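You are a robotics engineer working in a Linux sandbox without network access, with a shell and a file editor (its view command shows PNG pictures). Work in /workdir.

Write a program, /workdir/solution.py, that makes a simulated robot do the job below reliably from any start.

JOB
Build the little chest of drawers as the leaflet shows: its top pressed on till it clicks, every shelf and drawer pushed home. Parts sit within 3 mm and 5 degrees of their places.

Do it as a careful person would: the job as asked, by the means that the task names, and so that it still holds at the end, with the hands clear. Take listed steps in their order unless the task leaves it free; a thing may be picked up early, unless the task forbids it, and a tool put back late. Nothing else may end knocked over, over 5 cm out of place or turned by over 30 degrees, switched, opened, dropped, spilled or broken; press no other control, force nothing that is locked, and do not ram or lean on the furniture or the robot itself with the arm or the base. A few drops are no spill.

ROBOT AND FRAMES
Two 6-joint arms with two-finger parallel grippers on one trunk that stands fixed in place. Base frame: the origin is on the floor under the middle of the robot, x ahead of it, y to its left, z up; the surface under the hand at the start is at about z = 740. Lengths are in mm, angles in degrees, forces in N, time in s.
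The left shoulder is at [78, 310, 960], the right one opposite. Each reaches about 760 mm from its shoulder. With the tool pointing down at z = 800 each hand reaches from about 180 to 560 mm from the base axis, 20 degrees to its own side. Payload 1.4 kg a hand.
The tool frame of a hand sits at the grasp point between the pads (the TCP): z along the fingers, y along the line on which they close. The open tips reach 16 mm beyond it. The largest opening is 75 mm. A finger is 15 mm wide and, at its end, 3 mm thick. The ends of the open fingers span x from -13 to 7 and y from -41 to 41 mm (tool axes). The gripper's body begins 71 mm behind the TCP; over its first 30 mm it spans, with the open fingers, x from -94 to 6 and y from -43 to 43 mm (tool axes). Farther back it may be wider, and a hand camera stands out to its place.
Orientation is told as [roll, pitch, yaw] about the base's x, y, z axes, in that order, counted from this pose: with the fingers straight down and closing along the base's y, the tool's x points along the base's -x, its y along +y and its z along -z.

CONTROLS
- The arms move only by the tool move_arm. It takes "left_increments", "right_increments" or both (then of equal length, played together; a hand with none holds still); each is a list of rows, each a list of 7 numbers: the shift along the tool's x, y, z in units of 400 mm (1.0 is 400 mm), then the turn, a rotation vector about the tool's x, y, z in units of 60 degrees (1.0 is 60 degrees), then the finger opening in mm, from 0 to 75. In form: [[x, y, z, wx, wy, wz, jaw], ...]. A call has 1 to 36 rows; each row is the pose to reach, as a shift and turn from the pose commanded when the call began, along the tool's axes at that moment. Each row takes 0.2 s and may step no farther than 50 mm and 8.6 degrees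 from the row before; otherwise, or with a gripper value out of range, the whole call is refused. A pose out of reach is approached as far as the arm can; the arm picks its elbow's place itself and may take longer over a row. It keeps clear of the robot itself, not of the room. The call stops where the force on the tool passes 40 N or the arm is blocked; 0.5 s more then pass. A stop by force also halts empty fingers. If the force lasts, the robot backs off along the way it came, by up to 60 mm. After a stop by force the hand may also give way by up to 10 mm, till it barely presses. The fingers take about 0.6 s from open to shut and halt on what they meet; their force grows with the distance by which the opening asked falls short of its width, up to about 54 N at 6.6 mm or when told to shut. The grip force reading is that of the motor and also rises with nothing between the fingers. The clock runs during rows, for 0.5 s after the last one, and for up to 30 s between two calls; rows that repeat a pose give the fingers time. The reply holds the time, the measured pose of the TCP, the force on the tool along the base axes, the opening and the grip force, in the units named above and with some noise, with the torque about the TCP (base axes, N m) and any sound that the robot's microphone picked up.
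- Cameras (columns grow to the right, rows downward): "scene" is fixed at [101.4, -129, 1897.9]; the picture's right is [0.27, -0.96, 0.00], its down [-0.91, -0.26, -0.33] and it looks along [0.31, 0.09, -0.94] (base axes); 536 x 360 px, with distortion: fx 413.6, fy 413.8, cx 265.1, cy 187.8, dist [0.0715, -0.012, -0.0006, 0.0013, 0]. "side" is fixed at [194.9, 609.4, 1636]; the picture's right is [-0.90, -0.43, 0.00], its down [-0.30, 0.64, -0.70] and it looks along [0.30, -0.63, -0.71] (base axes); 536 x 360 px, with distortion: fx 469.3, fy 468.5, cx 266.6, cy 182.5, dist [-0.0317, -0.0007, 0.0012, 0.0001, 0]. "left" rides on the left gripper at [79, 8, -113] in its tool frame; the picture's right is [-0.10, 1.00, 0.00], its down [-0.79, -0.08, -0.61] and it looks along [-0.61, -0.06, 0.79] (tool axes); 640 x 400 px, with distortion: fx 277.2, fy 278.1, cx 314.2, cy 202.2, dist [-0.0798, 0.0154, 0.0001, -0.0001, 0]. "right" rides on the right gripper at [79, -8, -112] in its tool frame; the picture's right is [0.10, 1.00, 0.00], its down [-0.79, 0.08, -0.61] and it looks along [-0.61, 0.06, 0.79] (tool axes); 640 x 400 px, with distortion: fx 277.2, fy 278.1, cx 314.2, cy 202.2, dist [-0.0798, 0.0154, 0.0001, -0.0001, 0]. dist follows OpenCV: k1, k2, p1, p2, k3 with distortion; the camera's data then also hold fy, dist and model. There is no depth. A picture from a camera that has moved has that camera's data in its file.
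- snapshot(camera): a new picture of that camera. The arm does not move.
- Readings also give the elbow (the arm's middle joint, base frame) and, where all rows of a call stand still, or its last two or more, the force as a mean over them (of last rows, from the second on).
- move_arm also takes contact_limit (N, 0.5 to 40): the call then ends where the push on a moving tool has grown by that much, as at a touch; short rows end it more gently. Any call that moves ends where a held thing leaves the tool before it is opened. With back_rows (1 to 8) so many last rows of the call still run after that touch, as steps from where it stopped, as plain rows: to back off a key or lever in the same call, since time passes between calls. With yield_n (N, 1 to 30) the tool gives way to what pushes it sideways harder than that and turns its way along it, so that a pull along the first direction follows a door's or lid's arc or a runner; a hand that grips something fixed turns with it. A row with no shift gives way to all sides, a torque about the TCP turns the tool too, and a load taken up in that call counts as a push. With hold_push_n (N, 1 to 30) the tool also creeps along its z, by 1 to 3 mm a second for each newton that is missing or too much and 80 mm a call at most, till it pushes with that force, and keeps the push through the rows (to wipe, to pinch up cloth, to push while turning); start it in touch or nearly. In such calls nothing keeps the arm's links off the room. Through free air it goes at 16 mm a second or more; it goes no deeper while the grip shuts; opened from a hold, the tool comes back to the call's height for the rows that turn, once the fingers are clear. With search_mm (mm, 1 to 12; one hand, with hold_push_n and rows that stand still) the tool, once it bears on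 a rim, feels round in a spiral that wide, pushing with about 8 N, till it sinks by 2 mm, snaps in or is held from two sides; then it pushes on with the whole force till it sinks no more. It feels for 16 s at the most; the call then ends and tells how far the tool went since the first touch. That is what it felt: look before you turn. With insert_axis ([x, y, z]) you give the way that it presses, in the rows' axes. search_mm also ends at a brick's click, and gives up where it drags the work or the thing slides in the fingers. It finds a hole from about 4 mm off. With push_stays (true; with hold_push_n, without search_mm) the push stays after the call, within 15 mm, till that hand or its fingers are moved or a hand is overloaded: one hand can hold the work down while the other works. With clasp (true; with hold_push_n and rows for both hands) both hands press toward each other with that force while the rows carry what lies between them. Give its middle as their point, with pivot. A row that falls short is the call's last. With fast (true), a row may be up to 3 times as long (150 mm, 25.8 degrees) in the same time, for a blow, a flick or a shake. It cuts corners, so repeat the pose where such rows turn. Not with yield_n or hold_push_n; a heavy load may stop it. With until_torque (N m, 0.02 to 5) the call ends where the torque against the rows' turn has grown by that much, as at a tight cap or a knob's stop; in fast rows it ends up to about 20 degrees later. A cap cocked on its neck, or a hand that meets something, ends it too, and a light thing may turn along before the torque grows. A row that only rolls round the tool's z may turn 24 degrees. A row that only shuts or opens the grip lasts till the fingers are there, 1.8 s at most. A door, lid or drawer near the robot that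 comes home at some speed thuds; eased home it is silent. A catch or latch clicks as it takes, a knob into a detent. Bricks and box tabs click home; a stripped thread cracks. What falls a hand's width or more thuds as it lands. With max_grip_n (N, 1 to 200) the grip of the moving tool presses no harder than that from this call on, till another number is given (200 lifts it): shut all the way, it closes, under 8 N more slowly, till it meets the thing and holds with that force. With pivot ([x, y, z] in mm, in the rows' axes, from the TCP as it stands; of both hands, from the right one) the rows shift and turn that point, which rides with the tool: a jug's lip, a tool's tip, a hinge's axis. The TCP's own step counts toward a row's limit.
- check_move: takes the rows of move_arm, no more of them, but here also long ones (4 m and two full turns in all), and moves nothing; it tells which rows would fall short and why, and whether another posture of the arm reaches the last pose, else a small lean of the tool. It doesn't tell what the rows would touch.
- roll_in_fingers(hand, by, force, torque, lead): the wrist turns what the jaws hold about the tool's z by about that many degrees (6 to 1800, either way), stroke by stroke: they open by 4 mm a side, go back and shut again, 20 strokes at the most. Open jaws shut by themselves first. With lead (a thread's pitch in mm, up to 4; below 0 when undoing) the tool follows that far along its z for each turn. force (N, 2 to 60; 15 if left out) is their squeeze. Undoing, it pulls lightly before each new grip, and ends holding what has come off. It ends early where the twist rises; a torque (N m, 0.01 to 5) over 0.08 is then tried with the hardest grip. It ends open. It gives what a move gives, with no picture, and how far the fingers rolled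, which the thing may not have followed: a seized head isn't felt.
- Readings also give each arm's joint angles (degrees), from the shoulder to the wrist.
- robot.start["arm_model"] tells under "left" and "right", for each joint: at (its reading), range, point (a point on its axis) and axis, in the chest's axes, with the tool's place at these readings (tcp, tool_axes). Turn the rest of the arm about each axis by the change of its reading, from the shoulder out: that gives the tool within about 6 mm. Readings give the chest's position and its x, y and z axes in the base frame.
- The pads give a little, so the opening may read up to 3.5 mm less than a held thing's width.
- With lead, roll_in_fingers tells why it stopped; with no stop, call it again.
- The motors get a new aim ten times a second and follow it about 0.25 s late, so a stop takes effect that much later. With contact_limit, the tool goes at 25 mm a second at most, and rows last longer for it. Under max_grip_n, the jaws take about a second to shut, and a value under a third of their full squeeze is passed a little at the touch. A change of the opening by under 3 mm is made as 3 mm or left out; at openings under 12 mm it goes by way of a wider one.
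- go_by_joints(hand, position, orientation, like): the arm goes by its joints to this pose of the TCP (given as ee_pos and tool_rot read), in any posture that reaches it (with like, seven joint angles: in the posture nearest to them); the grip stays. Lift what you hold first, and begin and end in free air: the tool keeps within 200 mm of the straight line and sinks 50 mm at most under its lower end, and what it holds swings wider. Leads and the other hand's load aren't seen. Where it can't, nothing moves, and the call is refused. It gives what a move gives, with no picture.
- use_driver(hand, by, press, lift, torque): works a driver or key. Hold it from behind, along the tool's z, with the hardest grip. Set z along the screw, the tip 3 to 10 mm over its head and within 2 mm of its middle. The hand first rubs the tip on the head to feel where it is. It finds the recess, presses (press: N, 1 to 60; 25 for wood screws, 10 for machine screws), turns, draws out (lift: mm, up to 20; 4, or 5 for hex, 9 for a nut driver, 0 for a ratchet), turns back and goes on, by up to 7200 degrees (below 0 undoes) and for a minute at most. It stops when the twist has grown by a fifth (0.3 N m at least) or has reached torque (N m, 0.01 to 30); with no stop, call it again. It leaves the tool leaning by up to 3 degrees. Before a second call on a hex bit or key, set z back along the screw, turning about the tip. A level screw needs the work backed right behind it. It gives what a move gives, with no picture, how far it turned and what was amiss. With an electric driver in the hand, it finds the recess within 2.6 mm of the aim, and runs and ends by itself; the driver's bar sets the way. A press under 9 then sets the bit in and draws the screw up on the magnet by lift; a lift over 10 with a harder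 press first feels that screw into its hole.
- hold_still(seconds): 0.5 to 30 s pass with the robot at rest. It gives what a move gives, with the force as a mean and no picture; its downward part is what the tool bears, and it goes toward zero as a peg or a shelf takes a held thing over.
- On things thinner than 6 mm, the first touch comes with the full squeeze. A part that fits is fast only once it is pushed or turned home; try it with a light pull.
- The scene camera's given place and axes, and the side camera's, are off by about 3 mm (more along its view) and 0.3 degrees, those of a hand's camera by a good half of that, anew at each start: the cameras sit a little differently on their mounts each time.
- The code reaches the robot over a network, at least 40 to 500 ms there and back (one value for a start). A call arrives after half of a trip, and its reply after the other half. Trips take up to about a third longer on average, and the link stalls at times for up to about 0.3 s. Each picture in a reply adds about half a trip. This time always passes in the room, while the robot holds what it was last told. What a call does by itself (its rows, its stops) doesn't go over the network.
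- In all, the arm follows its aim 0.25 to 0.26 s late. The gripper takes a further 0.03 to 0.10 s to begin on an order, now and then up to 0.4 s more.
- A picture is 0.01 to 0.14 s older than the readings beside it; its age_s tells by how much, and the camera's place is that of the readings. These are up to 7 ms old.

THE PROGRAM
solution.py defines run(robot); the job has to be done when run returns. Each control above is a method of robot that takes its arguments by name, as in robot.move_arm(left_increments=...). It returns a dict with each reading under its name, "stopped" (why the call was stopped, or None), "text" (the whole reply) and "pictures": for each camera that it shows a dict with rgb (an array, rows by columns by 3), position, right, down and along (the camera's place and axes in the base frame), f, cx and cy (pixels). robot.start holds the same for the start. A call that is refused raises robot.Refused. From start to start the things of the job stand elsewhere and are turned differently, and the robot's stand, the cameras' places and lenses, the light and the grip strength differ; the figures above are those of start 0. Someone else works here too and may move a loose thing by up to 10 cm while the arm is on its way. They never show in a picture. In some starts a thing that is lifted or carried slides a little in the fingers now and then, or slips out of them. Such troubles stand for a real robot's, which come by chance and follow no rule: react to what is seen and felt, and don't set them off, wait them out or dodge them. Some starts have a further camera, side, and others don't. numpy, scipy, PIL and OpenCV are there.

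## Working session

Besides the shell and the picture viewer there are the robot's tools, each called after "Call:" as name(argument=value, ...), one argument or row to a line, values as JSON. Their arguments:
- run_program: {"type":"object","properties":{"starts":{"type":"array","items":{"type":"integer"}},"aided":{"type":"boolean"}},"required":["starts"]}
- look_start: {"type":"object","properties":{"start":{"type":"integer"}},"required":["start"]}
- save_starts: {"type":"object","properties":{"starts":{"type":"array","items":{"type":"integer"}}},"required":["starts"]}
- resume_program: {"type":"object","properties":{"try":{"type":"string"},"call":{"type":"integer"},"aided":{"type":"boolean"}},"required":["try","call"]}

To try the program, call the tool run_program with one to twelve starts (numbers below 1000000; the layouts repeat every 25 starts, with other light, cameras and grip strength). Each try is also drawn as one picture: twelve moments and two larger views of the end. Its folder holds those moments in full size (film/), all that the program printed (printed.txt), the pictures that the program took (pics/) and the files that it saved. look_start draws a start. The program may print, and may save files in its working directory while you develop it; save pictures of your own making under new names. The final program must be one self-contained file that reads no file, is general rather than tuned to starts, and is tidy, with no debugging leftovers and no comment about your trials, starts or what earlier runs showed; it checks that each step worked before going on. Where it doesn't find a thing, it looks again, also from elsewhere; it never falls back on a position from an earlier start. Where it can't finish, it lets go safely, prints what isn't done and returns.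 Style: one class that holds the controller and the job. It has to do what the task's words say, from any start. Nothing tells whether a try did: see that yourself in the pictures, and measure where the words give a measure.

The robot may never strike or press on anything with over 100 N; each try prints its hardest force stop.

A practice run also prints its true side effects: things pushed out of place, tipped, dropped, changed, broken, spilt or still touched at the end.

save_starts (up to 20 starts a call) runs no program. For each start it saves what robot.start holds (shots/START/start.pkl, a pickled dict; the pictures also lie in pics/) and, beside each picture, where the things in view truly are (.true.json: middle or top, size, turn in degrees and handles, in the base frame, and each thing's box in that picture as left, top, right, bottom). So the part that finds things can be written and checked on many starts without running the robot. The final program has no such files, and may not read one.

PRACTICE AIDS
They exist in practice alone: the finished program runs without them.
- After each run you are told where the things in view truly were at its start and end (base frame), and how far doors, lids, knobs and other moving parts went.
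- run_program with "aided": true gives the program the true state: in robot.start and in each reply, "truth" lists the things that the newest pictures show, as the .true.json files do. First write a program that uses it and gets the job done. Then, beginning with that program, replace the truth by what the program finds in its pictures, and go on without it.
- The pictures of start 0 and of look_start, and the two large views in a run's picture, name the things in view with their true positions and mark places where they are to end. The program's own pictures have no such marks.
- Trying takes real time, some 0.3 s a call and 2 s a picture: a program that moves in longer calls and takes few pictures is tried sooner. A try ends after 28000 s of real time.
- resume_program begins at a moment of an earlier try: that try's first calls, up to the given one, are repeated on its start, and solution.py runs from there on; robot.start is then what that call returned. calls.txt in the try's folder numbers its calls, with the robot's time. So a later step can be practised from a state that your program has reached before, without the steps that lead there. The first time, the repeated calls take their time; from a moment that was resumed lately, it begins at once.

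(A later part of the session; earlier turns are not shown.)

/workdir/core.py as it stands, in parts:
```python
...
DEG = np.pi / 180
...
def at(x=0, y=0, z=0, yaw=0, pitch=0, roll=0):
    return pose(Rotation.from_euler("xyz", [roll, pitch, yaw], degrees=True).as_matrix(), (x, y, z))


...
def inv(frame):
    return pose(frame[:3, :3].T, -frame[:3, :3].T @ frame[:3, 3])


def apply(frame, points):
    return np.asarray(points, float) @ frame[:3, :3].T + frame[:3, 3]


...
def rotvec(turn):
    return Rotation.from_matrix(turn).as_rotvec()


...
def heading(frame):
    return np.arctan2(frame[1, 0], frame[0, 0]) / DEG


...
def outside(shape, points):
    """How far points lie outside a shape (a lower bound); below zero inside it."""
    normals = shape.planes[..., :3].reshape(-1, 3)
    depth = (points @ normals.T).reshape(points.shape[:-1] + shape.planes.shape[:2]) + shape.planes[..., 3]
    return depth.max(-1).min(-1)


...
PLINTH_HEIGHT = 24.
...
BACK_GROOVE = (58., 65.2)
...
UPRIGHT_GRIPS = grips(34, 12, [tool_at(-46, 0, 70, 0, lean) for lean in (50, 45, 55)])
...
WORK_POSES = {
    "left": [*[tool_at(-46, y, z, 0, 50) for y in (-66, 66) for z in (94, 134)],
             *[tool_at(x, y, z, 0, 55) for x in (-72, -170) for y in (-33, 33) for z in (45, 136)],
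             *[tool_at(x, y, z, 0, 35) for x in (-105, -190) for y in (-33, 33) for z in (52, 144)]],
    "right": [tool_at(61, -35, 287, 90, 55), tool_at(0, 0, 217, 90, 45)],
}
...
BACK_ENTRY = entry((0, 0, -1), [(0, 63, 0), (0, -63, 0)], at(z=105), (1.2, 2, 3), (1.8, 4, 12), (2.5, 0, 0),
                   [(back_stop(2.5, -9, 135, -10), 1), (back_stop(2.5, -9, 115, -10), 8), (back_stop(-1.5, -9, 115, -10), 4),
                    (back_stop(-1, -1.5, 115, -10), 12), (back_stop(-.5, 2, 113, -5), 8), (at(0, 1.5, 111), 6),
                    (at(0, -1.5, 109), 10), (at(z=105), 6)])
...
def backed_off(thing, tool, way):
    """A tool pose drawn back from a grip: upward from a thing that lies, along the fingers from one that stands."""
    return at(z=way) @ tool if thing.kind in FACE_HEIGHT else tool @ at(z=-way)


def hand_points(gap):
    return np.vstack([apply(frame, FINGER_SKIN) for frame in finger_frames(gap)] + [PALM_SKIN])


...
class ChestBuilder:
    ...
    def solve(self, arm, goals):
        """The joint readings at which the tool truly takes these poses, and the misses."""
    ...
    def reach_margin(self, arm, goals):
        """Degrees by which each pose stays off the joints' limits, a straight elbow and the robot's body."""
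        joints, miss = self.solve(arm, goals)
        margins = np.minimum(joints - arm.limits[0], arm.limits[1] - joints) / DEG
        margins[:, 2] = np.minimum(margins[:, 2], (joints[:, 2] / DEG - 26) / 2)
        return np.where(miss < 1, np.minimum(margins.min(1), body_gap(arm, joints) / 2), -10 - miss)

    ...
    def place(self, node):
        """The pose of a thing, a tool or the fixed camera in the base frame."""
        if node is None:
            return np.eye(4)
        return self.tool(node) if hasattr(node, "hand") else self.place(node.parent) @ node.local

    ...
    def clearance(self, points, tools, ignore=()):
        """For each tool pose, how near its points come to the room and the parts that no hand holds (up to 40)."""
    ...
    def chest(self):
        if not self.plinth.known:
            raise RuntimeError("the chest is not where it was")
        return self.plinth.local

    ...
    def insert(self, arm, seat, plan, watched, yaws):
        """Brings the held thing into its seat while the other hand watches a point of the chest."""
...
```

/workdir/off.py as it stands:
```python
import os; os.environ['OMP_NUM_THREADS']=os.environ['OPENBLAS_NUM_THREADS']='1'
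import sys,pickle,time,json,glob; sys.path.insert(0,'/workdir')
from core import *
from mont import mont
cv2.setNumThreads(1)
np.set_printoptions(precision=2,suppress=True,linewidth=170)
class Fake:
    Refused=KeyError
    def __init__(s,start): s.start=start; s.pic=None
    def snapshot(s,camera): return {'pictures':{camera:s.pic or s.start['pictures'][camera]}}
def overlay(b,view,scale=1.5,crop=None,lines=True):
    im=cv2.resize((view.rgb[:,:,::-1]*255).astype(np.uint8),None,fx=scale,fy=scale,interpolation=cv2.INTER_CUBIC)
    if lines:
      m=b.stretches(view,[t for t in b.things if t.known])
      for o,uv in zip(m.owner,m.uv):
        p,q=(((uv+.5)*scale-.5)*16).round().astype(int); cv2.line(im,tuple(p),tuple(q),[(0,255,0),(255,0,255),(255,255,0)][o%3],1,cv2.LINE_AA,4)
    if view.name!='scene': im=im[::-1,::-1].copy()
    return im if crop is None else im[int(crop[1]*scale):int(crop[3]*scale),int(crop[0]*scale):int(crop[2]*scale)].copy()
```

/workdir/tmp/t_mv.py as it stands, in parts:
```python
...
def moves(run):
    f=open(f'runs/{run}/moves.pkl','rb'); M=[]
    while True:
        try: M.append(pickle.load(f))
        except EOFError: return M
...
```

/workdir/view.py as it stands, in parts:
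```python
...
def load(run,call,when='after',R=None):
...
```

```bash
cd /workdir; for k in 0 2 7 8 5; do echo "== $k"; grep -E "TROUBLE|PUSHED|STOPPED|Traceback" runs/019_start$k/log.txt | cut -c1-170; done
```

```text
== 0
[186] TROUBLE slide the back down a pose is out of the right arm's reach
[189] TROUBLE slide the back down a pose is out of the right arm's reach
[191] TROUBLE slide the back down a pose is out of the right arm's reach
[193] TROUBLE slide the back down a pose is out of the right arm's reach
[195] TROUBLE slide the back down a pose is out of the right arm's reach
[197] TROUBLE slide the back down a pose is out of the right arm's reach
== 2
[122] TROUBLE stand the left side the left hand cannot get at the left side
[124] TROUBLE stand the left side the left hand cannot get at the left side
[126] TROUBLE stand the left side the left hand cannot get at the left side
[128] TROUBLE stand the left side the left hand cannot get at the left side
[130] TROUBLE stand the left side the left hand cannot get at the left side
[132] TROUBLE stand the left side the left hand cannot get at the left side
== 7
[218] TROUBLE slide the back down the back does not sit in its place
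[250] TROUBLE slide the back down the back is not to be found
[281] TROUBLE slide the back down the back is not to be found
[312] TROUBLE slide the back down the back is not to be found
[343] TROUBLE slide the back down the back is not to be found
[374] TROUBLE slide the back down the back is not to be found
== 8
[125] TROUBLE stand the left side the left hand cannot get at the left side
[127] TROUBLE stand the left side the left hand cannot get at the left side
[129] TROUBLE stand the left side the left hand cannot get at the left side
[131] TROUBLE stand the left side the left hand cannot get at the left side
[133] TROUBLE stand the left side the left hand cannot get at the left side
[135] TROUBLE stand the left side the left hand cannot get at the left side
== 5
[226] STOPPED right stopped in row 12 (right hand): the arm was blocked; the commanded pose is now the measured one
[227] STOPPED right stopped in row 13 (right hand): the arm was blocked; the commanded pose is now the measured one
[228] STOPPED right stopped in row 14 (right hand): the arm was blocked; the commanded pose is now the measured one
[300] PUSHED shelf0 36 [-1.6, -0.0, 0.0] chest moved 8.7 0.2
[371] PUSHED shelf1 34 [-0.4, -0.0, -0.1] chest moved 7.6 0.8
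[432] PUSHED shelf2 24 [0.6, -0.0, 0.2] chest moved 0.7 0.1
[446] TROUBLE slide a shelf in something holds the left arm up
[515] PUSHED shelf3 28 [-0.8, 0.0, 0.0] chest moved 0.6 0.1
[584] PUSHED b0 27 [0.4, 0.0, 0.3] chest moved 0.8 0.3
[650] PUSHED b1 19 [-0.0, -0.0, 0.2] chest moved 0.2 0.0
[743] TROUBLE slide a yellow drawer in the drawer does not go in
[853] TROUBLE slide a yellow drawer in the drawer does not go in
[951] TROUBLE slide a yellow drawer in the drawer does not go in
[1025] PUSHED y0 20 [-0.4, 0.0, -0.2] chest moved 0.1 0.1
[1091] PUSHED y1 19 [0.6, -0.0, -0.1] chest moved 0.3 0.1
[1223] PUSHED r0 75 [-6.2, 0.0, 0.1] chest moved 5.7 2.1
[1223] TROUBLE slide a red drawer in the drawer is not home
[1303] PUSHED r0 76 [-5.8, 0.1, 0.2] chest moved 5.5 2.2
[1303] TROUBLE slide a red drawer in the drawer is not home
[1386] PUSHED r0 79 [-5.4, 0.0, -0.1] chest moved 4.9 1.6
[1386] TROUBLE slide a red drawer in the drawer is not home
[1468] PUSHED r0 78 [-4.9, -0.0, -0.3] chest moved 4.9 0.9
[1468] TROUBLE slide a red drawer in the drawer is not home
[1489] PUSHED r0 17 [-1.3, -0.0, -0.2] chest moved 2.5 0.9
[1590] PUSHED r1 48 [-0.3, -0.0, -0.2] chest moved 3.2 0.3
```

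View /workdir/runs/019_start5/film.png

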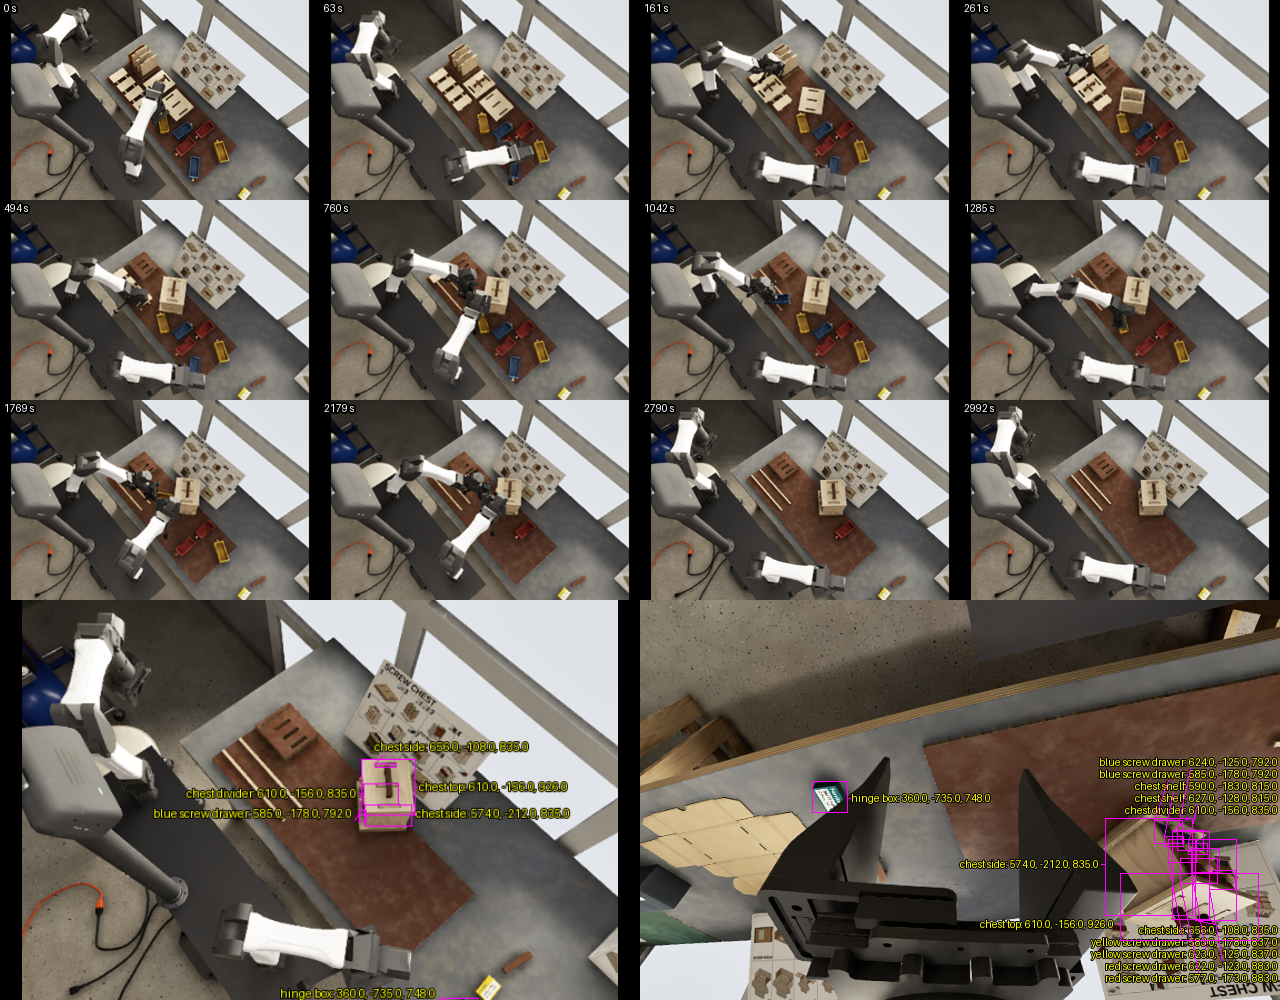

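```bash
cd /workdir; cat lg.sh; ./lg.sh 019_start2 112 123 200; echo; ./lg.sh 019_start0 168 187 200
```

```text
#!/bin/bash
# lg.sh run from to [width]: log lines of calls from..to, shortened
awk -v a=$2 -v b=$3 '{ if (match($0,/^\[[0-9]+\]/)) n=substr($0,2,RLENGTH-2)+0; if (n>=a && n<=b) print }' runs/$1*/log.txt | sed -E 's/ (board|shelf[0-3]|[byr][01]):[0-9]+\/[0-9]+//g; s/ lost: / /; s/ cam moved//' | sed '/CHECKPOINT end/,$d' | cut -c1-${4:-150}
[113] look l  0.9 0.16 plint:85/78 right:157/65 divid:65/76 0.1s
[114] look r  0.3 0.03 top:145/78 right:76/61 divid:45/52 0.1s
[114]   support divid 0.66
[114]   offset divid [[0.9, -1.1, 9.6]]
[114] TRIAL U 0 1 9 [0.0, 0.0, 0.0] [0.9, -1.1, 9.6] [0.3, -1.6, -0.2]
[116] look l  1.4 0.15 plint:116/76 right:132/61 divid:61/73 0.1s
[117] look r  0.3 0.02 top:143/77 right:76/59 divid:40/59 0.1s
[117]   support divid 0.68
[117]   offset divid [0.4, -1.0, 0.2]
[119] jaw l 34 33.40 0.00
[121] look l  1.3 0.04 plint:93/71 right:91/67 divid:95/77 0.1s
[122] look r  0.3 0.05 top:146/78 right:76/59 divid:49/62 left:20/53 0.1s
[122]   support divid 0.72
[122]   offset divid [0.4, 0.7, 0.3]
[122] CHECKPOINT s5 real 146 wait 105 cpu 25
[122] STEP stand the left side
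[122] grip l left 1 -2.55 [551.9, 180.4, 771.2] -0.26
[122] TROUBLE stand the left side the left hand cannot get at the left side

[168] settle l 1 err [0.4, 0.0, -0.2] [0.1, -0.1, 0.0]
[169] jaw l 0 5.30 54.30
[170] route l 3 [330.0, 51.4, 934.9] 0.1s
[172] look l  1.4 0.13 plint:19/82 right:118/70 divid:93/70 left:101/62 back:36/63 0.3s
[172] grip r back 0 15.00 [333.0, -1.5, 875.5] 0.61
[172] route r 2 [334.0, -82.0, 1033.7] 0.1s
[174] look r  1.9 0.22 top:31/89 left:24/55 back:49/54 0.2s
[175] settle r 1 err [-1.0, 0.6, -1.2] [0.0, 0.1, 0.1]
[176] look r  1.0 0.06 top:70/84 left:18/57 back:46/52 0.2s
[177] settle r 1 err [0.8, -0.0, 0.3] [0.2, -0.1, -0.1]
[178] jaw r 0 5.00 53.80
[179] jaw l 40 40.30 0.10
[181] look l  0.6 0.18 plint:9/82 right:109/65 divid:86/63 left:49/70 back:60/66 0.1s
[181] route l 2 [170.0, 460.0, 1010.0] 0.1s
[182] route r 3 [563.0, -134.7, 1066.5] 0.2s
[184] look r  1.5 0.21 top:9/97 left:50/64 back:59/66 0.1s
[184] route l 2 [492.5, -35.1, 1022.3] 0.1s
[186] look l  1.5 0.13 plint:8/96 right:100/70 divid:70/58 left:83/61 back:40/79 0.2s
[186] TROUBLE slide the back down a pose is out of the right arm's reach
```

```bash
cd /workdir; ./lg.sh 019_start7 186 219 200; cat tmp/tr.py; cat view.py
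```

```text
[186] look r  0.6 0.13 top:21/92 divid:44/53 left:80/56 back:52/43 0.2s
[187] look l  0.2 0.02 plint:1/99 right:92/67 divid:65/55 left:75/62 back:49/55 0.1s
[187]   support back 0.49
[187]   offset back [1.1, 0.6, 2.0]
[189] settle r 2 err [-0.2, 0.5, -0.9] [0.1, 0.2, -0.1]
[190] look r  0.4 0.24 top:24/93 divid:44/53 left:83/58 back:52/44 0.2s
[191] look l  0.2 0.03 right:91/68 divid:65/54 left:75/63 back:51/57 0.1s
[191]   support back 0.50
[191]   offset back [0.0, -0.5, -2.2]
[194] look r  0.9 0.12 top:24/95 right:3/7 divid:55/58 left:59/59 back:52/44 0.2s
[195] look l  0.3 0.04 plint:1/98 right:83/39 divid:65/57 left:67/63 back:46/67 0.2s
[195]   support back 0.55
[195]   offset back [[2.3, 1.4, 2.7], [2.8, 1.4, 4.0]]
[195] TRIAL B 0 0 19 [0.0, 0.0, 0.0] [2.3, 1.4, 2.7] [-0.6, -1.2, 0.2]
[197] settle r 1 err [0.3, -1.2, 0.3] [-0.2, -0.1, 0.0]
[198] look r  0.4 0.18 top:17/95 divid:43/52 left:80/62 back:53/42 0.2s
[199] look l  0.2 0.02 plint:1/98 right:91/68 divid:63/55 left:76/63 back:50/79 0.1s
[199]   support back 0.60
[199]   offset back [4.0, -1.8, -1.2]
[200] settle r 1 err [0.4, 0.8, -0.1] [-0.0, -0.1, 0.1]
[201] look r  0.6 0.20 top:12/95 divid:42/50 left:81/66 back:54/43 0.2s
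[202] look l  0.1 0.01 plint:1/98 right:91/68 divid:63/55 left:76/64 back:52/62 0.1s
[202]   support back 0.52
[202]   offset back [-1.4, 2.5, -0.2]
[204] settle r 2 err [0.4, -0.3, -1.3] [-0.1, 0.3, 0.0]
[205] look r  0.6 0.17 top:16/95 divid:43/46 left:81/63 back:53/42 0.2s
[206] look l  0.4 0.02 plint:1/96 right:92/68 divid:63/56 left:76/64 back:51/62 0.1s
[206]   support back 0.52
[206]   offset back [0.8, 0.0, -2.2]
[209] look r  1.0 0.13 top:15/97 right:2/5 divid:54/56 left:57/63 back:51/46 0.2s
[210] look l  0.3 0.02 plint:1/98 right:84/38 divid:63/59 left:67/66 back:45/60 0.1s
[210]   support back 0.53
[210]   offset back [[1.5, 2.4, 3.0], [1.1, 2.4, 1.8]]
[210] TRIAL B 0 1 14 [0.0, 0.0, 0.0] [1.5, 2.4, 3.0] [0.6, -0.5, -0.2]
[213] jaw r 22 21.80 0.20
[215] look r  0.7 0.18 plint:5/79 top:78/79 right:95/49 divid:51/55 left:66/59 back:14/42 0.5s
[216] look l  0.2 0.03 right:69/34 divid:60/68 left:56/23 back:26/16 0.5s
[216]   support back 0.25
[217] look r  0.0 0.02 plint:6/80 top:78/79 right:95/51 divid:53/54 left:73/61 back:24/66 0.5s
[218] search back False [536.8, -94.1, 774.2] -47.10
[218] look l  0.0 0.01 right:71/33 divid:63/70 left:56/23 back:26/17 lost:back 0.6s
[218]   support back 0.41
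[218]   offset back [6.0, 1.8, 1.6]
[218] TROUBLE slide the back down the back does not sit in its place
import sys,glob,re,collections,numpy as np
np.set_printoptions(precision=1,suppress=True,linewidth=170)
D=collections.defaultdict(list)
for f in sorted(glob.glob(f'runs/{sys.argv[1]}*/log.txt')):
    for l in open(f):
        m=re.match(r'\[(\d+)\] TRIAL (\w+) (\d) (\d) (\d+) (\[.*?\]) (\[.*?\]) (\[.*?\])',l)
        if m: D[m[2],m[3]].append((f.split('start')[1].split('/')[0],int(m[1]),int(m[4]),int(m[5]),*map(eval,m.groups()[5:])))
for k in sorted(D):
    R=D[k]; ok=[r for r in R if r[2]]
    print(k,'%d/%d'%(len(ok),len(R)),'calls %.1f'%np.mean([r[3] for r in R]),'pre',np.mean([r[4] for r in R],0),np.std([r[4] for r in R],0),'post ok',*([np.mean([r[5] for r in ok],0),np.std([r[5] for r in ok],0)] if ok else []))
    if len(sys.argv)>2 and k[0][0] in sys.argv[2]:
        for r in R:
            if not r[2]: print('    ',r[0],r[1],r[4],r[5],r[6])
from off import *
from PIL import Image
def states(run):
    f=open(glob.glob(f'runs/{run}*')[0]+'/states.pkl','rb'); R=[]
    while True:
        try: R.append(pickle.load(f))
        except EOFError: return R
def load(run,call,when='after',R=None):
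    d=glob.glob(f'runs/{run}*')[0]; R=R or states(run); k=[i for i,s in enumerate(R) if s['call']==call][-1]; s=R[k]
    b=ChestBuilder.__new__(ChestBuilder); b.__dict__.update(pickle.loads(s[when]))
    for t in b.things: t.shape=SHAPES[t.kind]
    fs=[x for x in sorted(glob.glob(f"{d}/pics/*_{s['cam']}.json"),key=lambda x:int(os.path.basename(x).split('_')[0])) if '/000_' not in x]
    same=lambda m:np.allclose(m['position'],s['meta']['position'],atol=1e-3) and np.allclose(m['along'],s['meta']['along'],atol=1e-5) and abs(m.get('age_s',0)-s['meta'].get('age_s',0))<1e-6
    f=[min((x for x in fs if same(json.load(open(x)))),key=lambda x:abs(int(os.path.basename(x).split('_')[0])-1.15*call))[:-4]+'png']
    pic=dict(s['meta'],rgb=np.array(Image.open(f[0]).convert('RGB')))
    b.robot=Fake(None); b.robot.pic=pic
    return b,make_view(s['cam'],pic),s
if __name__=='__main__':
    # view.py run cols scale call[b|a|n] ...   (b before, a after, n no lines; 'all' draws lost things too)
    run,cols,scale=sys.argv[1],int(sys.argv[2]),float(sys.argv[3]); R=states(run); ims=[]; crop=None; L=[]
    for c in sys.argv[4:]:
        if ',' in c: crop=[int(x) for x in c.split(',')]; continue
        m=c[-1] if c[-1] in 'abn' else 'a'; b,v,s=load(run,int(c.rstrip('abn')),'before' if m=='b' else 'after',R)
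        ims.append(overlay(b,v,scale,crop,m!='n')); L.append(c)
    mont(ims,'tmp/a.png',cols,labels=L)
```

```bash
cd /workdir; python view.py 019_start7 2 1.2 210 215 216 216n
```

```text
(no output)
```

View /workdir/tmp/a.png

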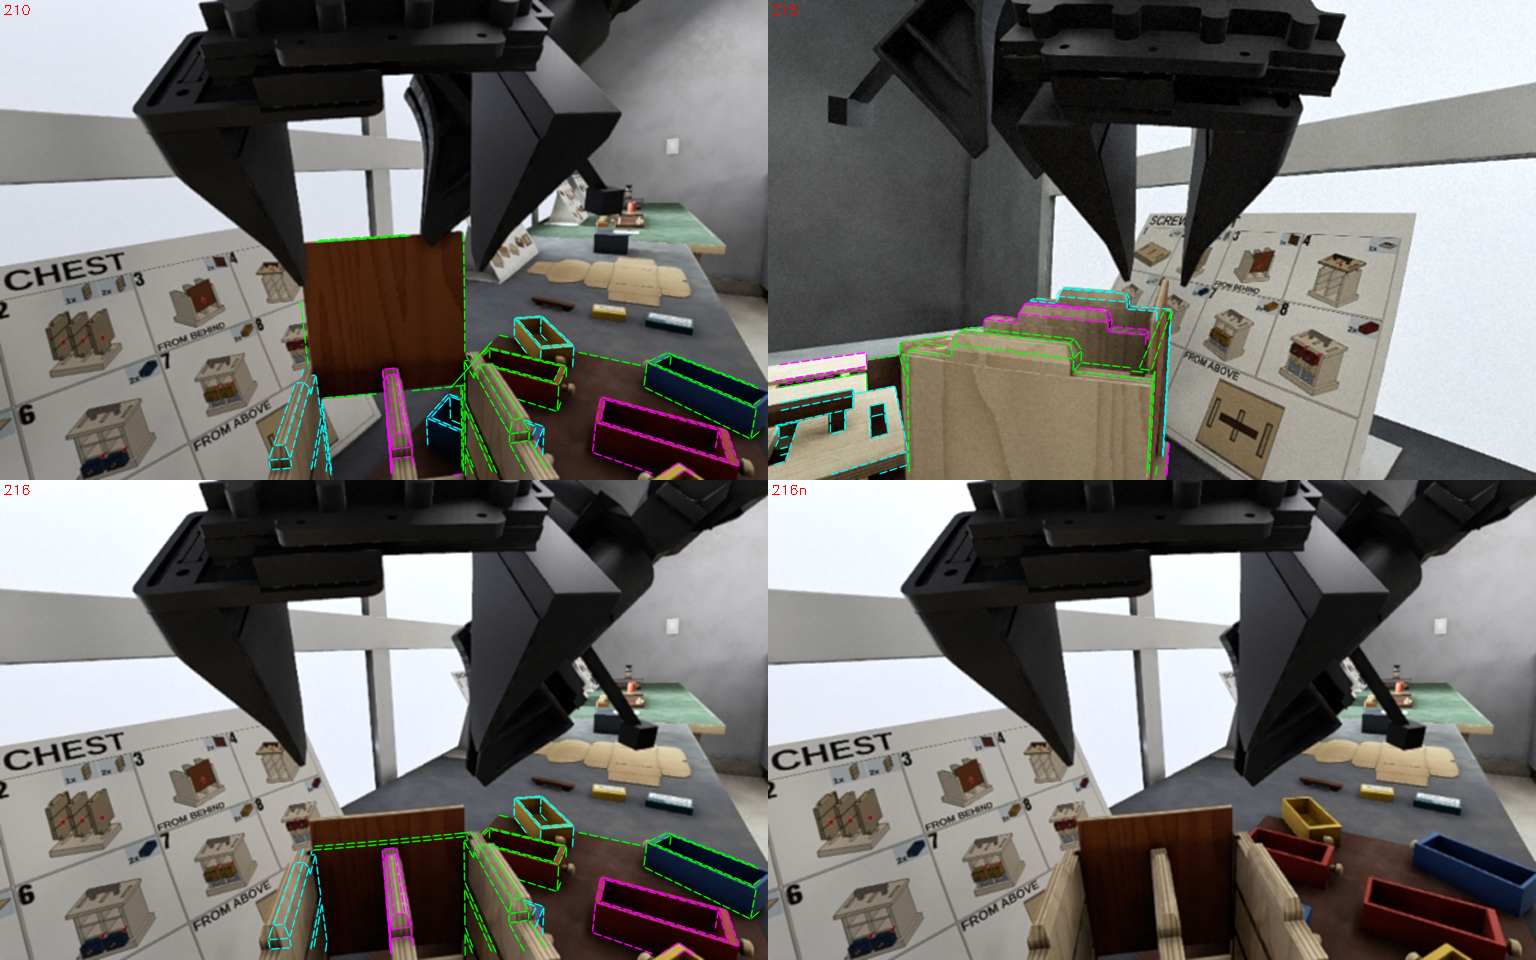

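```bash
cd /workdir; cat > tmp/q1.py <<'EOF'
import sys; sys.path.insert(0,'/workdir')
from view import *
b,v,s=load('019_start2',122)
t=b.uprights[2]; arm=b.left; fr=b.place(t); tools=np.array([g.tool for g in UPRIGHT_GRIPS])
for way in (0,45):
    T=backed_off(t,fr@tools,way); print('reach',b.reach_margin(arm,T),'clear',b.clearance(hand_points(34),T,[t,b.board]))
    for o in b.things:
        if o.known and o is not t:
            d=outside(o.shape,apply(inv(b.place(o))@T[0],hand_points(34))).min()
            if d<10: print('  ',o.kind,d,(inv(b.board.local)@b.place(o))[:3,3],rotvec((inv(b.board.local)@b.place(o))[:3,:3])/DEG)
print('target',b.reach_margin(arm,b.chest()@at(0,66,24)@tools), b.chest()[:3,3],heading(b.chest()))
print('thing',(inv(b.board.local)@fr)[:3,3],rotvec(fr[:3,:3])/DEG, b.board.local[:3,3])
b,v,s=load('019_start0',186)
arm=b.right; seat=at(np.mean(BACK_GROOVE), 0, PLINTH_HEIGHT)
G=b.chest()@seat@np.array([x[0] for x in BACK_ENTRY.stops])@inv(arm.load.local)
print(b.reach_margin(arm,G), b.chest()[:3,3],heading(b.chest())); print(b.solve(arm,G)[0]/DEG, arm.joints/DEG, arm.limits/DEG)
print(b.reach_margin(arm,b.chest()@np.array(WORK_POSES['right'])),b.reach_margin(b.left,b.chest()@np.array(WORK_POSES['left'])))
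EOF
python tmp/q1.py
```

```text
reach [48.79 46.17 46.61] clear [-1.05 -1.02 -1.06]
   back -1.048452958372792 [ 83.48 417.08   6.36] [ 2.5  -2.42 89.94]
reach [45.6  48.61 39.87] clear [4.18 3.86 6.27]
   back 4.183613980230604 [ 83.48 417.08   6.36] [ 2.5  -2.42 89.94]
target [30.57 26.94 33.72] [ 531.43 -106.34  749.07] -44.578527854856745
thing [ 85.06 377.83  22.16] [ 0.04  0.29 -0.26] [ 466.54 -197.39  749.  ]
[-21.09  -2.05   0.16 -11.75  12.79  21.99  22.72  23.01] [531.79 -74.65 748.81] -44.79534453985541
[[ 15.26  42.27  34.49  70.05  73.73 -27.27]
 [ 15.27  50.24  21.9   75.11  73.73 -27.36]
 [ 15.69  47.95  26.32  72.87  73.94 -26.99]
 [ 16.08  52.8   17.21  76.75  74.15 -26.58]
 [ 14.65  36.11  51.58  54.93  71.29 -26.39]
 [ 12.91  27.36  69.97  40.92  68.18 -26.1 ]
 [ 12.7   26.67  71.43  40.21  68.04 -26.28]
 [ 12.8   26.89  72.03  39.36  68.11 -26.19]] [ 14.01  34.84  44.87  59.28  70.29 -26.18] [[-148.  -88.    2.  -88.    2. -118.]
 [ 173.  118.  175.   88.  178.  118.]]
[28.82 28.98] [34.74 33.18 31.28 29.66 42.1  40.06 40.47 38.41 38.3  43.04 41.91 46.59 35.56 31.23 33.79 29.37 48.01 43.61 46.21 41.84]
```

```bash
cd /workdir; python tmp/tr.py 019 DSBU | cut -c1-150; ./lg.sh 019_start5 655 700 170
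```

```text
('B', '0') 2/3 calls 14.7 pre [0. 0. 0.] [0. 0. 0.] post ok [0.8 0.8 3. ] [0.7 1.6 0.1]
     7 195 [0.0, 0.0, 0.0] [2.3, 1.4, 2.7] [-0.6, -1.2, 0.2]
('Db', '0') 2/2 calls 9.0 pre [0. 0. 0.] [0. 0. 0.] post ok [0.7 0.3 0.1] [0.2 0.3 0.1]
('Dr', '0') 2/2 calls 19.0 pre [0. 0. 0.] [0. 0. 0.] post ok [-0.2  0.7  1.5] [0.8 0.3 0. ]
('Dy', '0') 2/21 calls 11.5 pre [0. 0. 0.] [0. 0. 0.] post ok [ 0.  -0.3  0.4] [1.4 0.3 0.1]
     5 690 [0.0, 0.0, 0.0] [-21.9, -0.2, -19.0] [-0.7, 3.7, 0.4]
     5 698 [0.0, 0.0, 0.0] [-22.0, -1.5, -18.8] [-0.8, 3.4, 0.4]
     5 706 [0.0, 0.0, 0.0] [-21.8, -0.6, -18.8] [-0.6, 2.4, 0.5]
     5 718 [0.0, 0.0, 0.0] [-21.9, -0.0, -18.6] [-0.3, 2.5, 0.7]
     5 726 [0.0, 0.0, 0.0] [-22.2, -0.0, -18.9] [-0.5, 3.6, 0.5]
     5 742 [0.0, 0.0, 0.0] [-22.1, -0.0, -18.7] [-0.6, 3.4, 0.6]
     5 782 [0.0, 0.0, 0.0] [-21.9, -1.5, -17.3] [-0.6, 3.2, 0.3]
     5 790 [0.0, 0.0, 0.0] [-21.8, -0.4, -18.8] [-0.7, 3.6, 0.2]
     5 810 [0.0, 0.0, 0.0] [-21.9, 0.3, -18.8] [-0.5, 3.2, 0.2]
     5 825 [0.0, 0.0, 0.0] [-21.7, -1.1, -17.4] [-0.4, 2.4, 0.4]
     5 840 [0.0, 0.0, 0.0] [-23.8, 3.3, -15.2] [-0.2, 3.0, 1.2]
     5 852 [0.0, 0.0, 0.0] [-22.6, -1.3, -18.1] [-0.2, 3.9, 0.2]
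     5 890 [0.0, 0.0, 0.0] [-21.7, -0.5, -18.3] [-0.4, 3.6, 0.3]
     5 898 [0.0, 0.0, 0.0] [-20.9, -0.7, -18.1] [-0.3, 3.4, 0.8]
     5 906 [0.0, 0.0, 0.0] [-24.3, 4.9, -16.7] [-0.1, 3.5, 0.7]
     5 924 [0.0, 0.0, 0.0] [-22.4, -0.2, -18.5] [-0.3, 3.7, 0.4]
     5 939 [0.0, 0.0, 0.0] [-22.2, 0.1, -15.4] [-0.6, 2.8, 0.2]
     5 950 [0.0, 0.0, 0.0] [-22.1, -0.5, -15.9] [-0.2, 3.9, 0.3]
     5 991 [0.0, 0.0, 0.0] [-21.8, -0.3, -16.9] [-0.2, 3.7, 0.4]
('S', '0') 4/4 calls 14.5 pre [0. 0. 0.] [0. 0. 0.] post ok [-0.2 -0.1 -0.3] [1.5 0.5 0.7]
('T', '0') 1/1 calls 10.0 pre [0. 0. 0.] [0. 0. 0.] post ok [ 0.1 -0.2  1.8] [0. 0. 0.]
('U', '0') 13/14 calls 9.5 pre [0. 0. 0.] [0. 0. 0.] post ok [ 0.4 -0.8  7.9] [0.4 0.3 1.7]
     5 144 [0.0, 0.0, 0.0] [4.3, 1.9, 15.1] [0.8, -2.5, -0.3]
[655] look l  1.0 0.15 plint:4/95 lost:r1 0.1s
[657] settle l 2 err [-3.0, 5.0, -3.6] [0.8, 0.6, 0.0]
[658] jaw l 0 2.90 57.80
[659] route l 3 [354.9, 45.2, 814.7] 0.3s
[661] look l  0.4 0.10 plint:6/72 left:5/87 lost:r1 0.1s
[663] settle l 2 err [3.6, -2.5, 3.2] [-0.4, -0.1, 0.2]
[666] jaw l 28 28.00 0.20
[668] look l  0.5 0.06 plint:9/76 divid:14/63 lost:r1 0.1s
[668] grip l y0 0 15.00 [373.1, 62.8, 757.2] -34.78
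[668] route l 2 [334.5, 89.6, 845.3] 0.1s
[670] look l  1.0 0.13 plint:20/78 top:32/52 right:39/76 divid:33/43 left:35/64 back:4/75 lost:r1 0.1s
[671] settle l 1 err [3.8, -0.8, 4.7] [-0.1, -0.2, -0.3]
[672] look l  0.7 0.12 plint:10/79 top:4/8 right:36/78 divid:30/42 left:31/66 back:4/6 lost:r1 0.1s
[673] settle l 1 err [0.4, 0.2, 0.3] [0.1, -0.1, 0.0]
[674] jaw l 0 51.70 57.60
[675] route l 2 [388.6, 62.0, 834.7] 0.1s
[677] look l  0.8 0.11 plint:16/73 top:30/53 right:12/51 divid:5/77 left:23/78 back:2/1 lost:r1 0.1s
[677] route r 2 [371.7, -116.5, 946.6] 0.1s
[679] look r  0.8 0.09 plint:41/86 top:73/62 right:58/59 divid:9/70 left:7/79 lost:r1 0.1s
[680] settle l 1 err [1.1, 0.8, -0.1] [-0.1, 0.1, 0.0]
[681] look l  0.8 0.07 plint:18/76 top:20/51 right:14/42 divid:7/78 left:26/82 back:3/12 lost:r1 0.3s
[682] look r  0.3 0.05 plint:41/85 top:72/63 right:58/60 divid:9/72 left:5/75 lost:r1 0.1s
[682]   support y0 0.65
[682]   offset y0 [-1.4, 1.9, -0.6]
[684] settle l 2 err [0.6, -1.4, 0.5] [-0.1, -0.2, 0.2]
[685] look l  0.8 0.06 plint:17/77 top:24/42 right:13/41 divid:7/79 left:26/81 back:3/5 lost:r1 0.4s
[686] look r  0.4 0.08 plint:41/85 top:72/61 right:59/59 divid:9/74 left:5/80 lost:r1 0.1s
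[686]   support y0 0.61
[686]   offset y0 [2.1, 0.5, 0.8]
[689] look l  1.6 0.19 plint:16/88 right:20/52 divid:15/31 left:16/83 lost:r1 0.1s
[690] look r  0.6 0.13 plint:34/79 top:72/62 right:58/60 divid:3/83 left:5/70 lost:r1 0.1s
[690]   support y0 0.62
[690]   offset y0 [[-21.9, -0.2, -19.0]]
[690] TRIAL Dy 0 0 11 [0.0, 0.0, 0.0] [-21.9, -0.2, -19.0] [-0.7, 3.7, 0.4]
[692] settle l 1 err [-0.7, -0.6, 1.2] [0.0, -0.0, -0.1]
[693] look l  0.6 0.06 plint:18/82 top:23/45 right:13/42 divid:7/63 left:26/77 back:3/9 lost:r1 0.1s
[694] look r  0.4 0.06 plint:42/83 top:75/61 right:59/57 divid:9/67 left:6/79 lost:r1 0.1s
[694]   support y0 0.59
[694]   offset y0 [-1.2, -0.7, 1.2]
[697] look l  1.4 0.11 plint:16/86 right:20/64 divid:13/59 left:16/75 lost:r1 0.1s
[698] look r  0.4 0.08 plint:33/85 top:74/63 right:60/58 divid:4/72 left:3/86 lost:r1 0.1s
[698]   support y0 0.61
[698]   offset y0 [[-22.0, -1.5, -18.8]]
[698] TRIAL Dy 0 0 7 [0.0, 0.0, 0.0] [-22.0, -1.5, -18.8] [-0.8, 3.4, 0.4]
[700] settle l 1 err [-0.2, 0.2, 0.6] [-0.0, 0.0, -0.1]
```

```bash
cd /workdir; python view.py 019_start5 2 1.2 685 686 689 690
```

```text
(no output)
```

View /workdir/tmp/a.png

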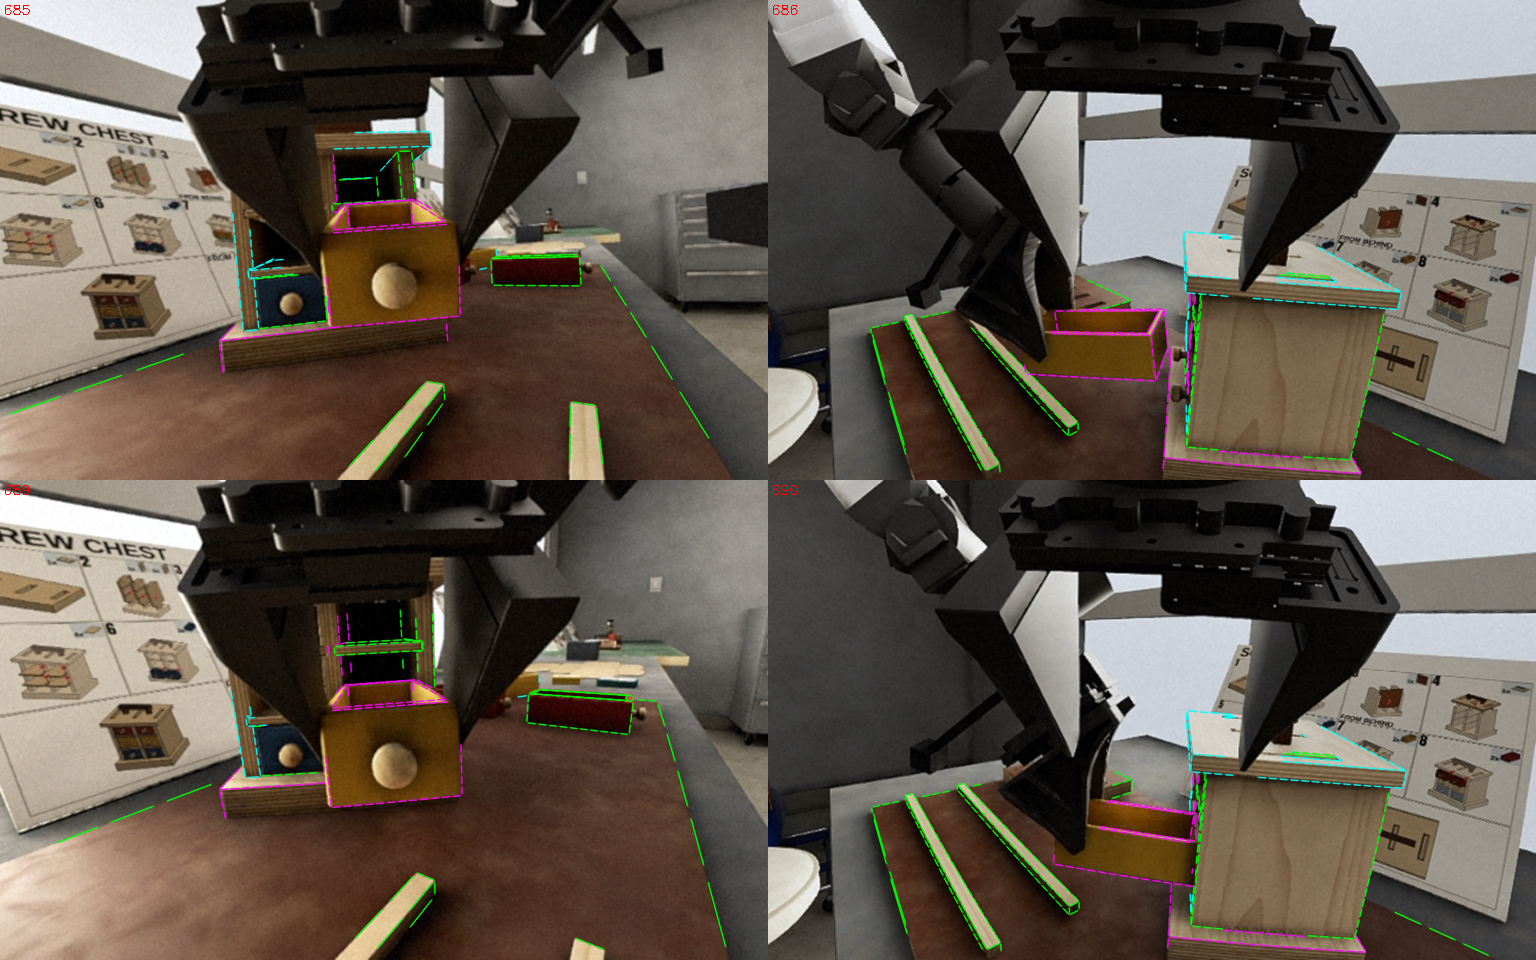

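```bash
cd /workdir; ./lg.sh 019_start5 262 300 130 | grep -E "touch|PUSH|offset" | awk 'NR%2==1' ; echo; ./lg.sh 019_start5 335 371 130 | grep -E "touch|PUSH|offset" | awk 'NR%2==1'; echo;  ./lg.sh 019_start5 434 447 130;  ./lg.sh 019_start5 555 584 130 | grep -E "touch|PUSH|offset" | awk 'NR%2==1'
```

```text
[264]   offset shelf0 [[-86.9, 0.7, 0.0]]
[266]   offset shelf0 [-86.7, 1.0, -1.5]
[270]   touch -72.1 [-72.1, 0.1, 1.2] seen -71.8
[273]   touch -58.6 [-58.6, -0.3, 2.4] seen -58.7
[277]   touch -44.4 [-44.3, 1.9, 3.3] seen -43.9
[280]   touch -30.6 [-30.6, 0.8, 1.3] seen -31.7
[283]   touch -17.0 [-17.0, 0.9, 2.1] seen -17.0
[287]   touch -2.8 [-2.8, -0.0, 0.5] seen -2.8
[291]   touch -0.8 [0.8, 1.8, 7.4] seen 2.3
[294]   touch -0.8 [-0.8, -1.3, 4.4] seen 2.7
[297]   touch 0.1 [1.2, -0.1, 7.1] seen 3.3
[300] PUSHED shelf0 36 [-1.6, -0.0, 0.0] chest moved 8.7 0.2

[337]   offset shelf1 [[-76.8, -0.5, 0.0]]
[339]   offset shelf1 [-76.8, -0.7, -1.0]
[342]   touch -63.4 [-63.4, -0.5, 1.8] seen -63.0
[346]   touch -50.3 [-50.3, -1.9, 1.2] seen -50.3
[350]   touch -36.6 [-36.6, -0.6, 3.5] seen -36.4
[354]   touch -20.6 [-20.6, 0.9, 4.4] seen -20.8
[357]   touch -5.7 [-5.7, -0.3, 4.6] seen -5.9
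[360]   touch -0.1 [-0.1, -0.9, 5.4] seen 3.6
[364]   touch -0.1 [1.5, 2.9, 7.4] seen 1.4
[368]   touch -1.7 [-1.7, 2.4, -0.0] seen 2.0
[371] PUSHED shelf1 34 [-0.4, -0.0, -0.1] chest moved 7.6 0.8

[435] look l  1.3 0.12 plint:37/77 top:58/61 right:2/20 divid:37/53 left:38/55 back:5/96 0.1s
[436] settle l 1 err [4.5, 5.1, 5.9] [0.1, -1.0, 0.5]
[437] look l  0.6 0.09 plint:33/80 top:39/58 divid:38/45 left:38/62 back:5/95 0.1s
[439] settle l 2 err [2.4, 1.5, 3.0] [0.1, -0.3, 0.4]
[440] jaw l 0 58.70 57.80
[441] route l 2 [446.6, 95.8, 871.9] 0.1s
[443] look l  0.5 0.12 plint:17/21 right:2/11 divid:24/50 left:8/7 0.4s
[443] route r 2 [421.6, -73.8, 986.5] 0.1s
[445] look r  0.7 0.13 plint:10/97 top:191/58 right:31/76 divid:9/85 left:6/54 0.1s
[446] TROUBLE slide a shelf in something holds the left arm up
[557]   offset b0 [[-52.8, -0.6, 0.7]]
[559]   offset b0 [-52.8, 0.2, 0.7]
[562]   touch -40.2 [-40.1, -0.8, 0.0] seen -39.7
[566]   touch -27.2 [-27.2, 0.7, 2.0] seen -26.4
[570]   touch -14.1 [-14.2, 0.5, 2.0] seen -13.9
[574]   touch -2.9 [-3.1, 1.4, 0.5] seen -2.9
[577]   touch -1.1 [-1.7, -0.6, -4.1] seen -0.8
[581]   touch 0.4 [0.0, 1.0, -3.5] seen 0.5
[584] PUSHED b0 27 [0.4, 0.0, 0.3] chest moved 0.8 0.3
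```

```bash
cd /workdir; python view.py 019_start5 2 1.0 439 443 445 2>&1 | tail -1; python view.py 019_start5 2 1.0 437 443 445 450 2>&1 | tail -1; ./lg.sh 019_start5 446 462 130; python - <<'EOF'
import pickle,numpy as np
np.set_printoptions(precision=1,suppress=True,linewidth=170)
f=open('/workdir/runs/019_start5/moves.pkl','rb')
while True:
    try: m=pickle.load(f)
    except EOFError: break
    if 440<=m['call']<=449: print(m['call'],m['hand'],m['q']*57.3,(m['cmd']-m['q'])*57.3,m['f'])
EOF
```

```text
IndexError: list index out of range
IndexError: list index out of range
[446] TROUBLE slide a shelf in something holds the left arm up
[448] route r 2 [170.0, -460.0, 1010.0] 0.1s
[450] route l 2 [445.8, 210.5, 809.3] 0.1s
[452] look l  1.0 0.11 plint:41/76 top:8/66 divid:29/54 left:64/67 back:6/76 0.2s
[454] settle l 2 err [-1.6, -1.6, -3.4] [0.1, 0.4, -0.1]
[457] jaw l 74 73.50 0.10
[459] look l  0.5 0.09 plint:42/68 top:47/46 divid:36/52 left:57/71 back:6/96 0.1s
[459] grip l shelf3 0 15.00 [495.9, 209.4, 770.3] -0.18
[459] route l 2 [441.9, 209.6, 841.2] 0.1s
[461] look l  1.3 0.05 plint:42/71 top:56/53 divid:55/55 left:54/67 back:6/95 0.1s
[462] settle l 1 err [1.4, -2.4, -1.1] [0.1, -0.3, -0.3]
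440 left [  0.4  10.2 152.2  -8.7  91.5   1.6] [ 1.5  2.1 -0.4 -1.2 -0.1  1.3] [-0.7, 0.5, 4.1]
441 left [  0.4   1.9 149.    2.6  91.4   1.6] [ 1.6  0.5 -0.8 -0.6 -0.3  1.4] [0.0, 0.3, -4.6]
442 left [ 26.5  30.   95.   33.1  76.2 -29.6] [ 0.7  1.1 -1.5  0.3 -1.2  0.2] [-0.2, -0.6, 0.0]
444 right [28.1 11.7 97.  34.4 81.4 -7.9] [ 0.2  0.2  0.2 -1.4 -0.3  0.4] [-1.6, -0.8, -1.9]
446 left [ 27.9  33.5  90.5  33.7  77.  -27.7] [ 0.3  0.7 -2.   0.1 -0.9  0.3] [-1.4, -0.1, -1.1]
447 left [ 26.1  29.7  96.2  33.2  76.3 -29.7] [ 0.3 -0.1 -1.3  0.2 -1.3  0.3] [5.1, -2.5, -1.4]
448 right [28.5 11.3 97.8 33.8 81.2 -7.7] [ 0.2 -1.   0.9 -0.8 -0.2  0.3] [7.0, 2.5, 1.3]
449 right [-46.7  -9.3 105.4  83.9  87.5 -25.8] [ 0.1 -0.5  0.7  0.3  0.6 -0.2] [3.1, -0.9, 1.8]
```

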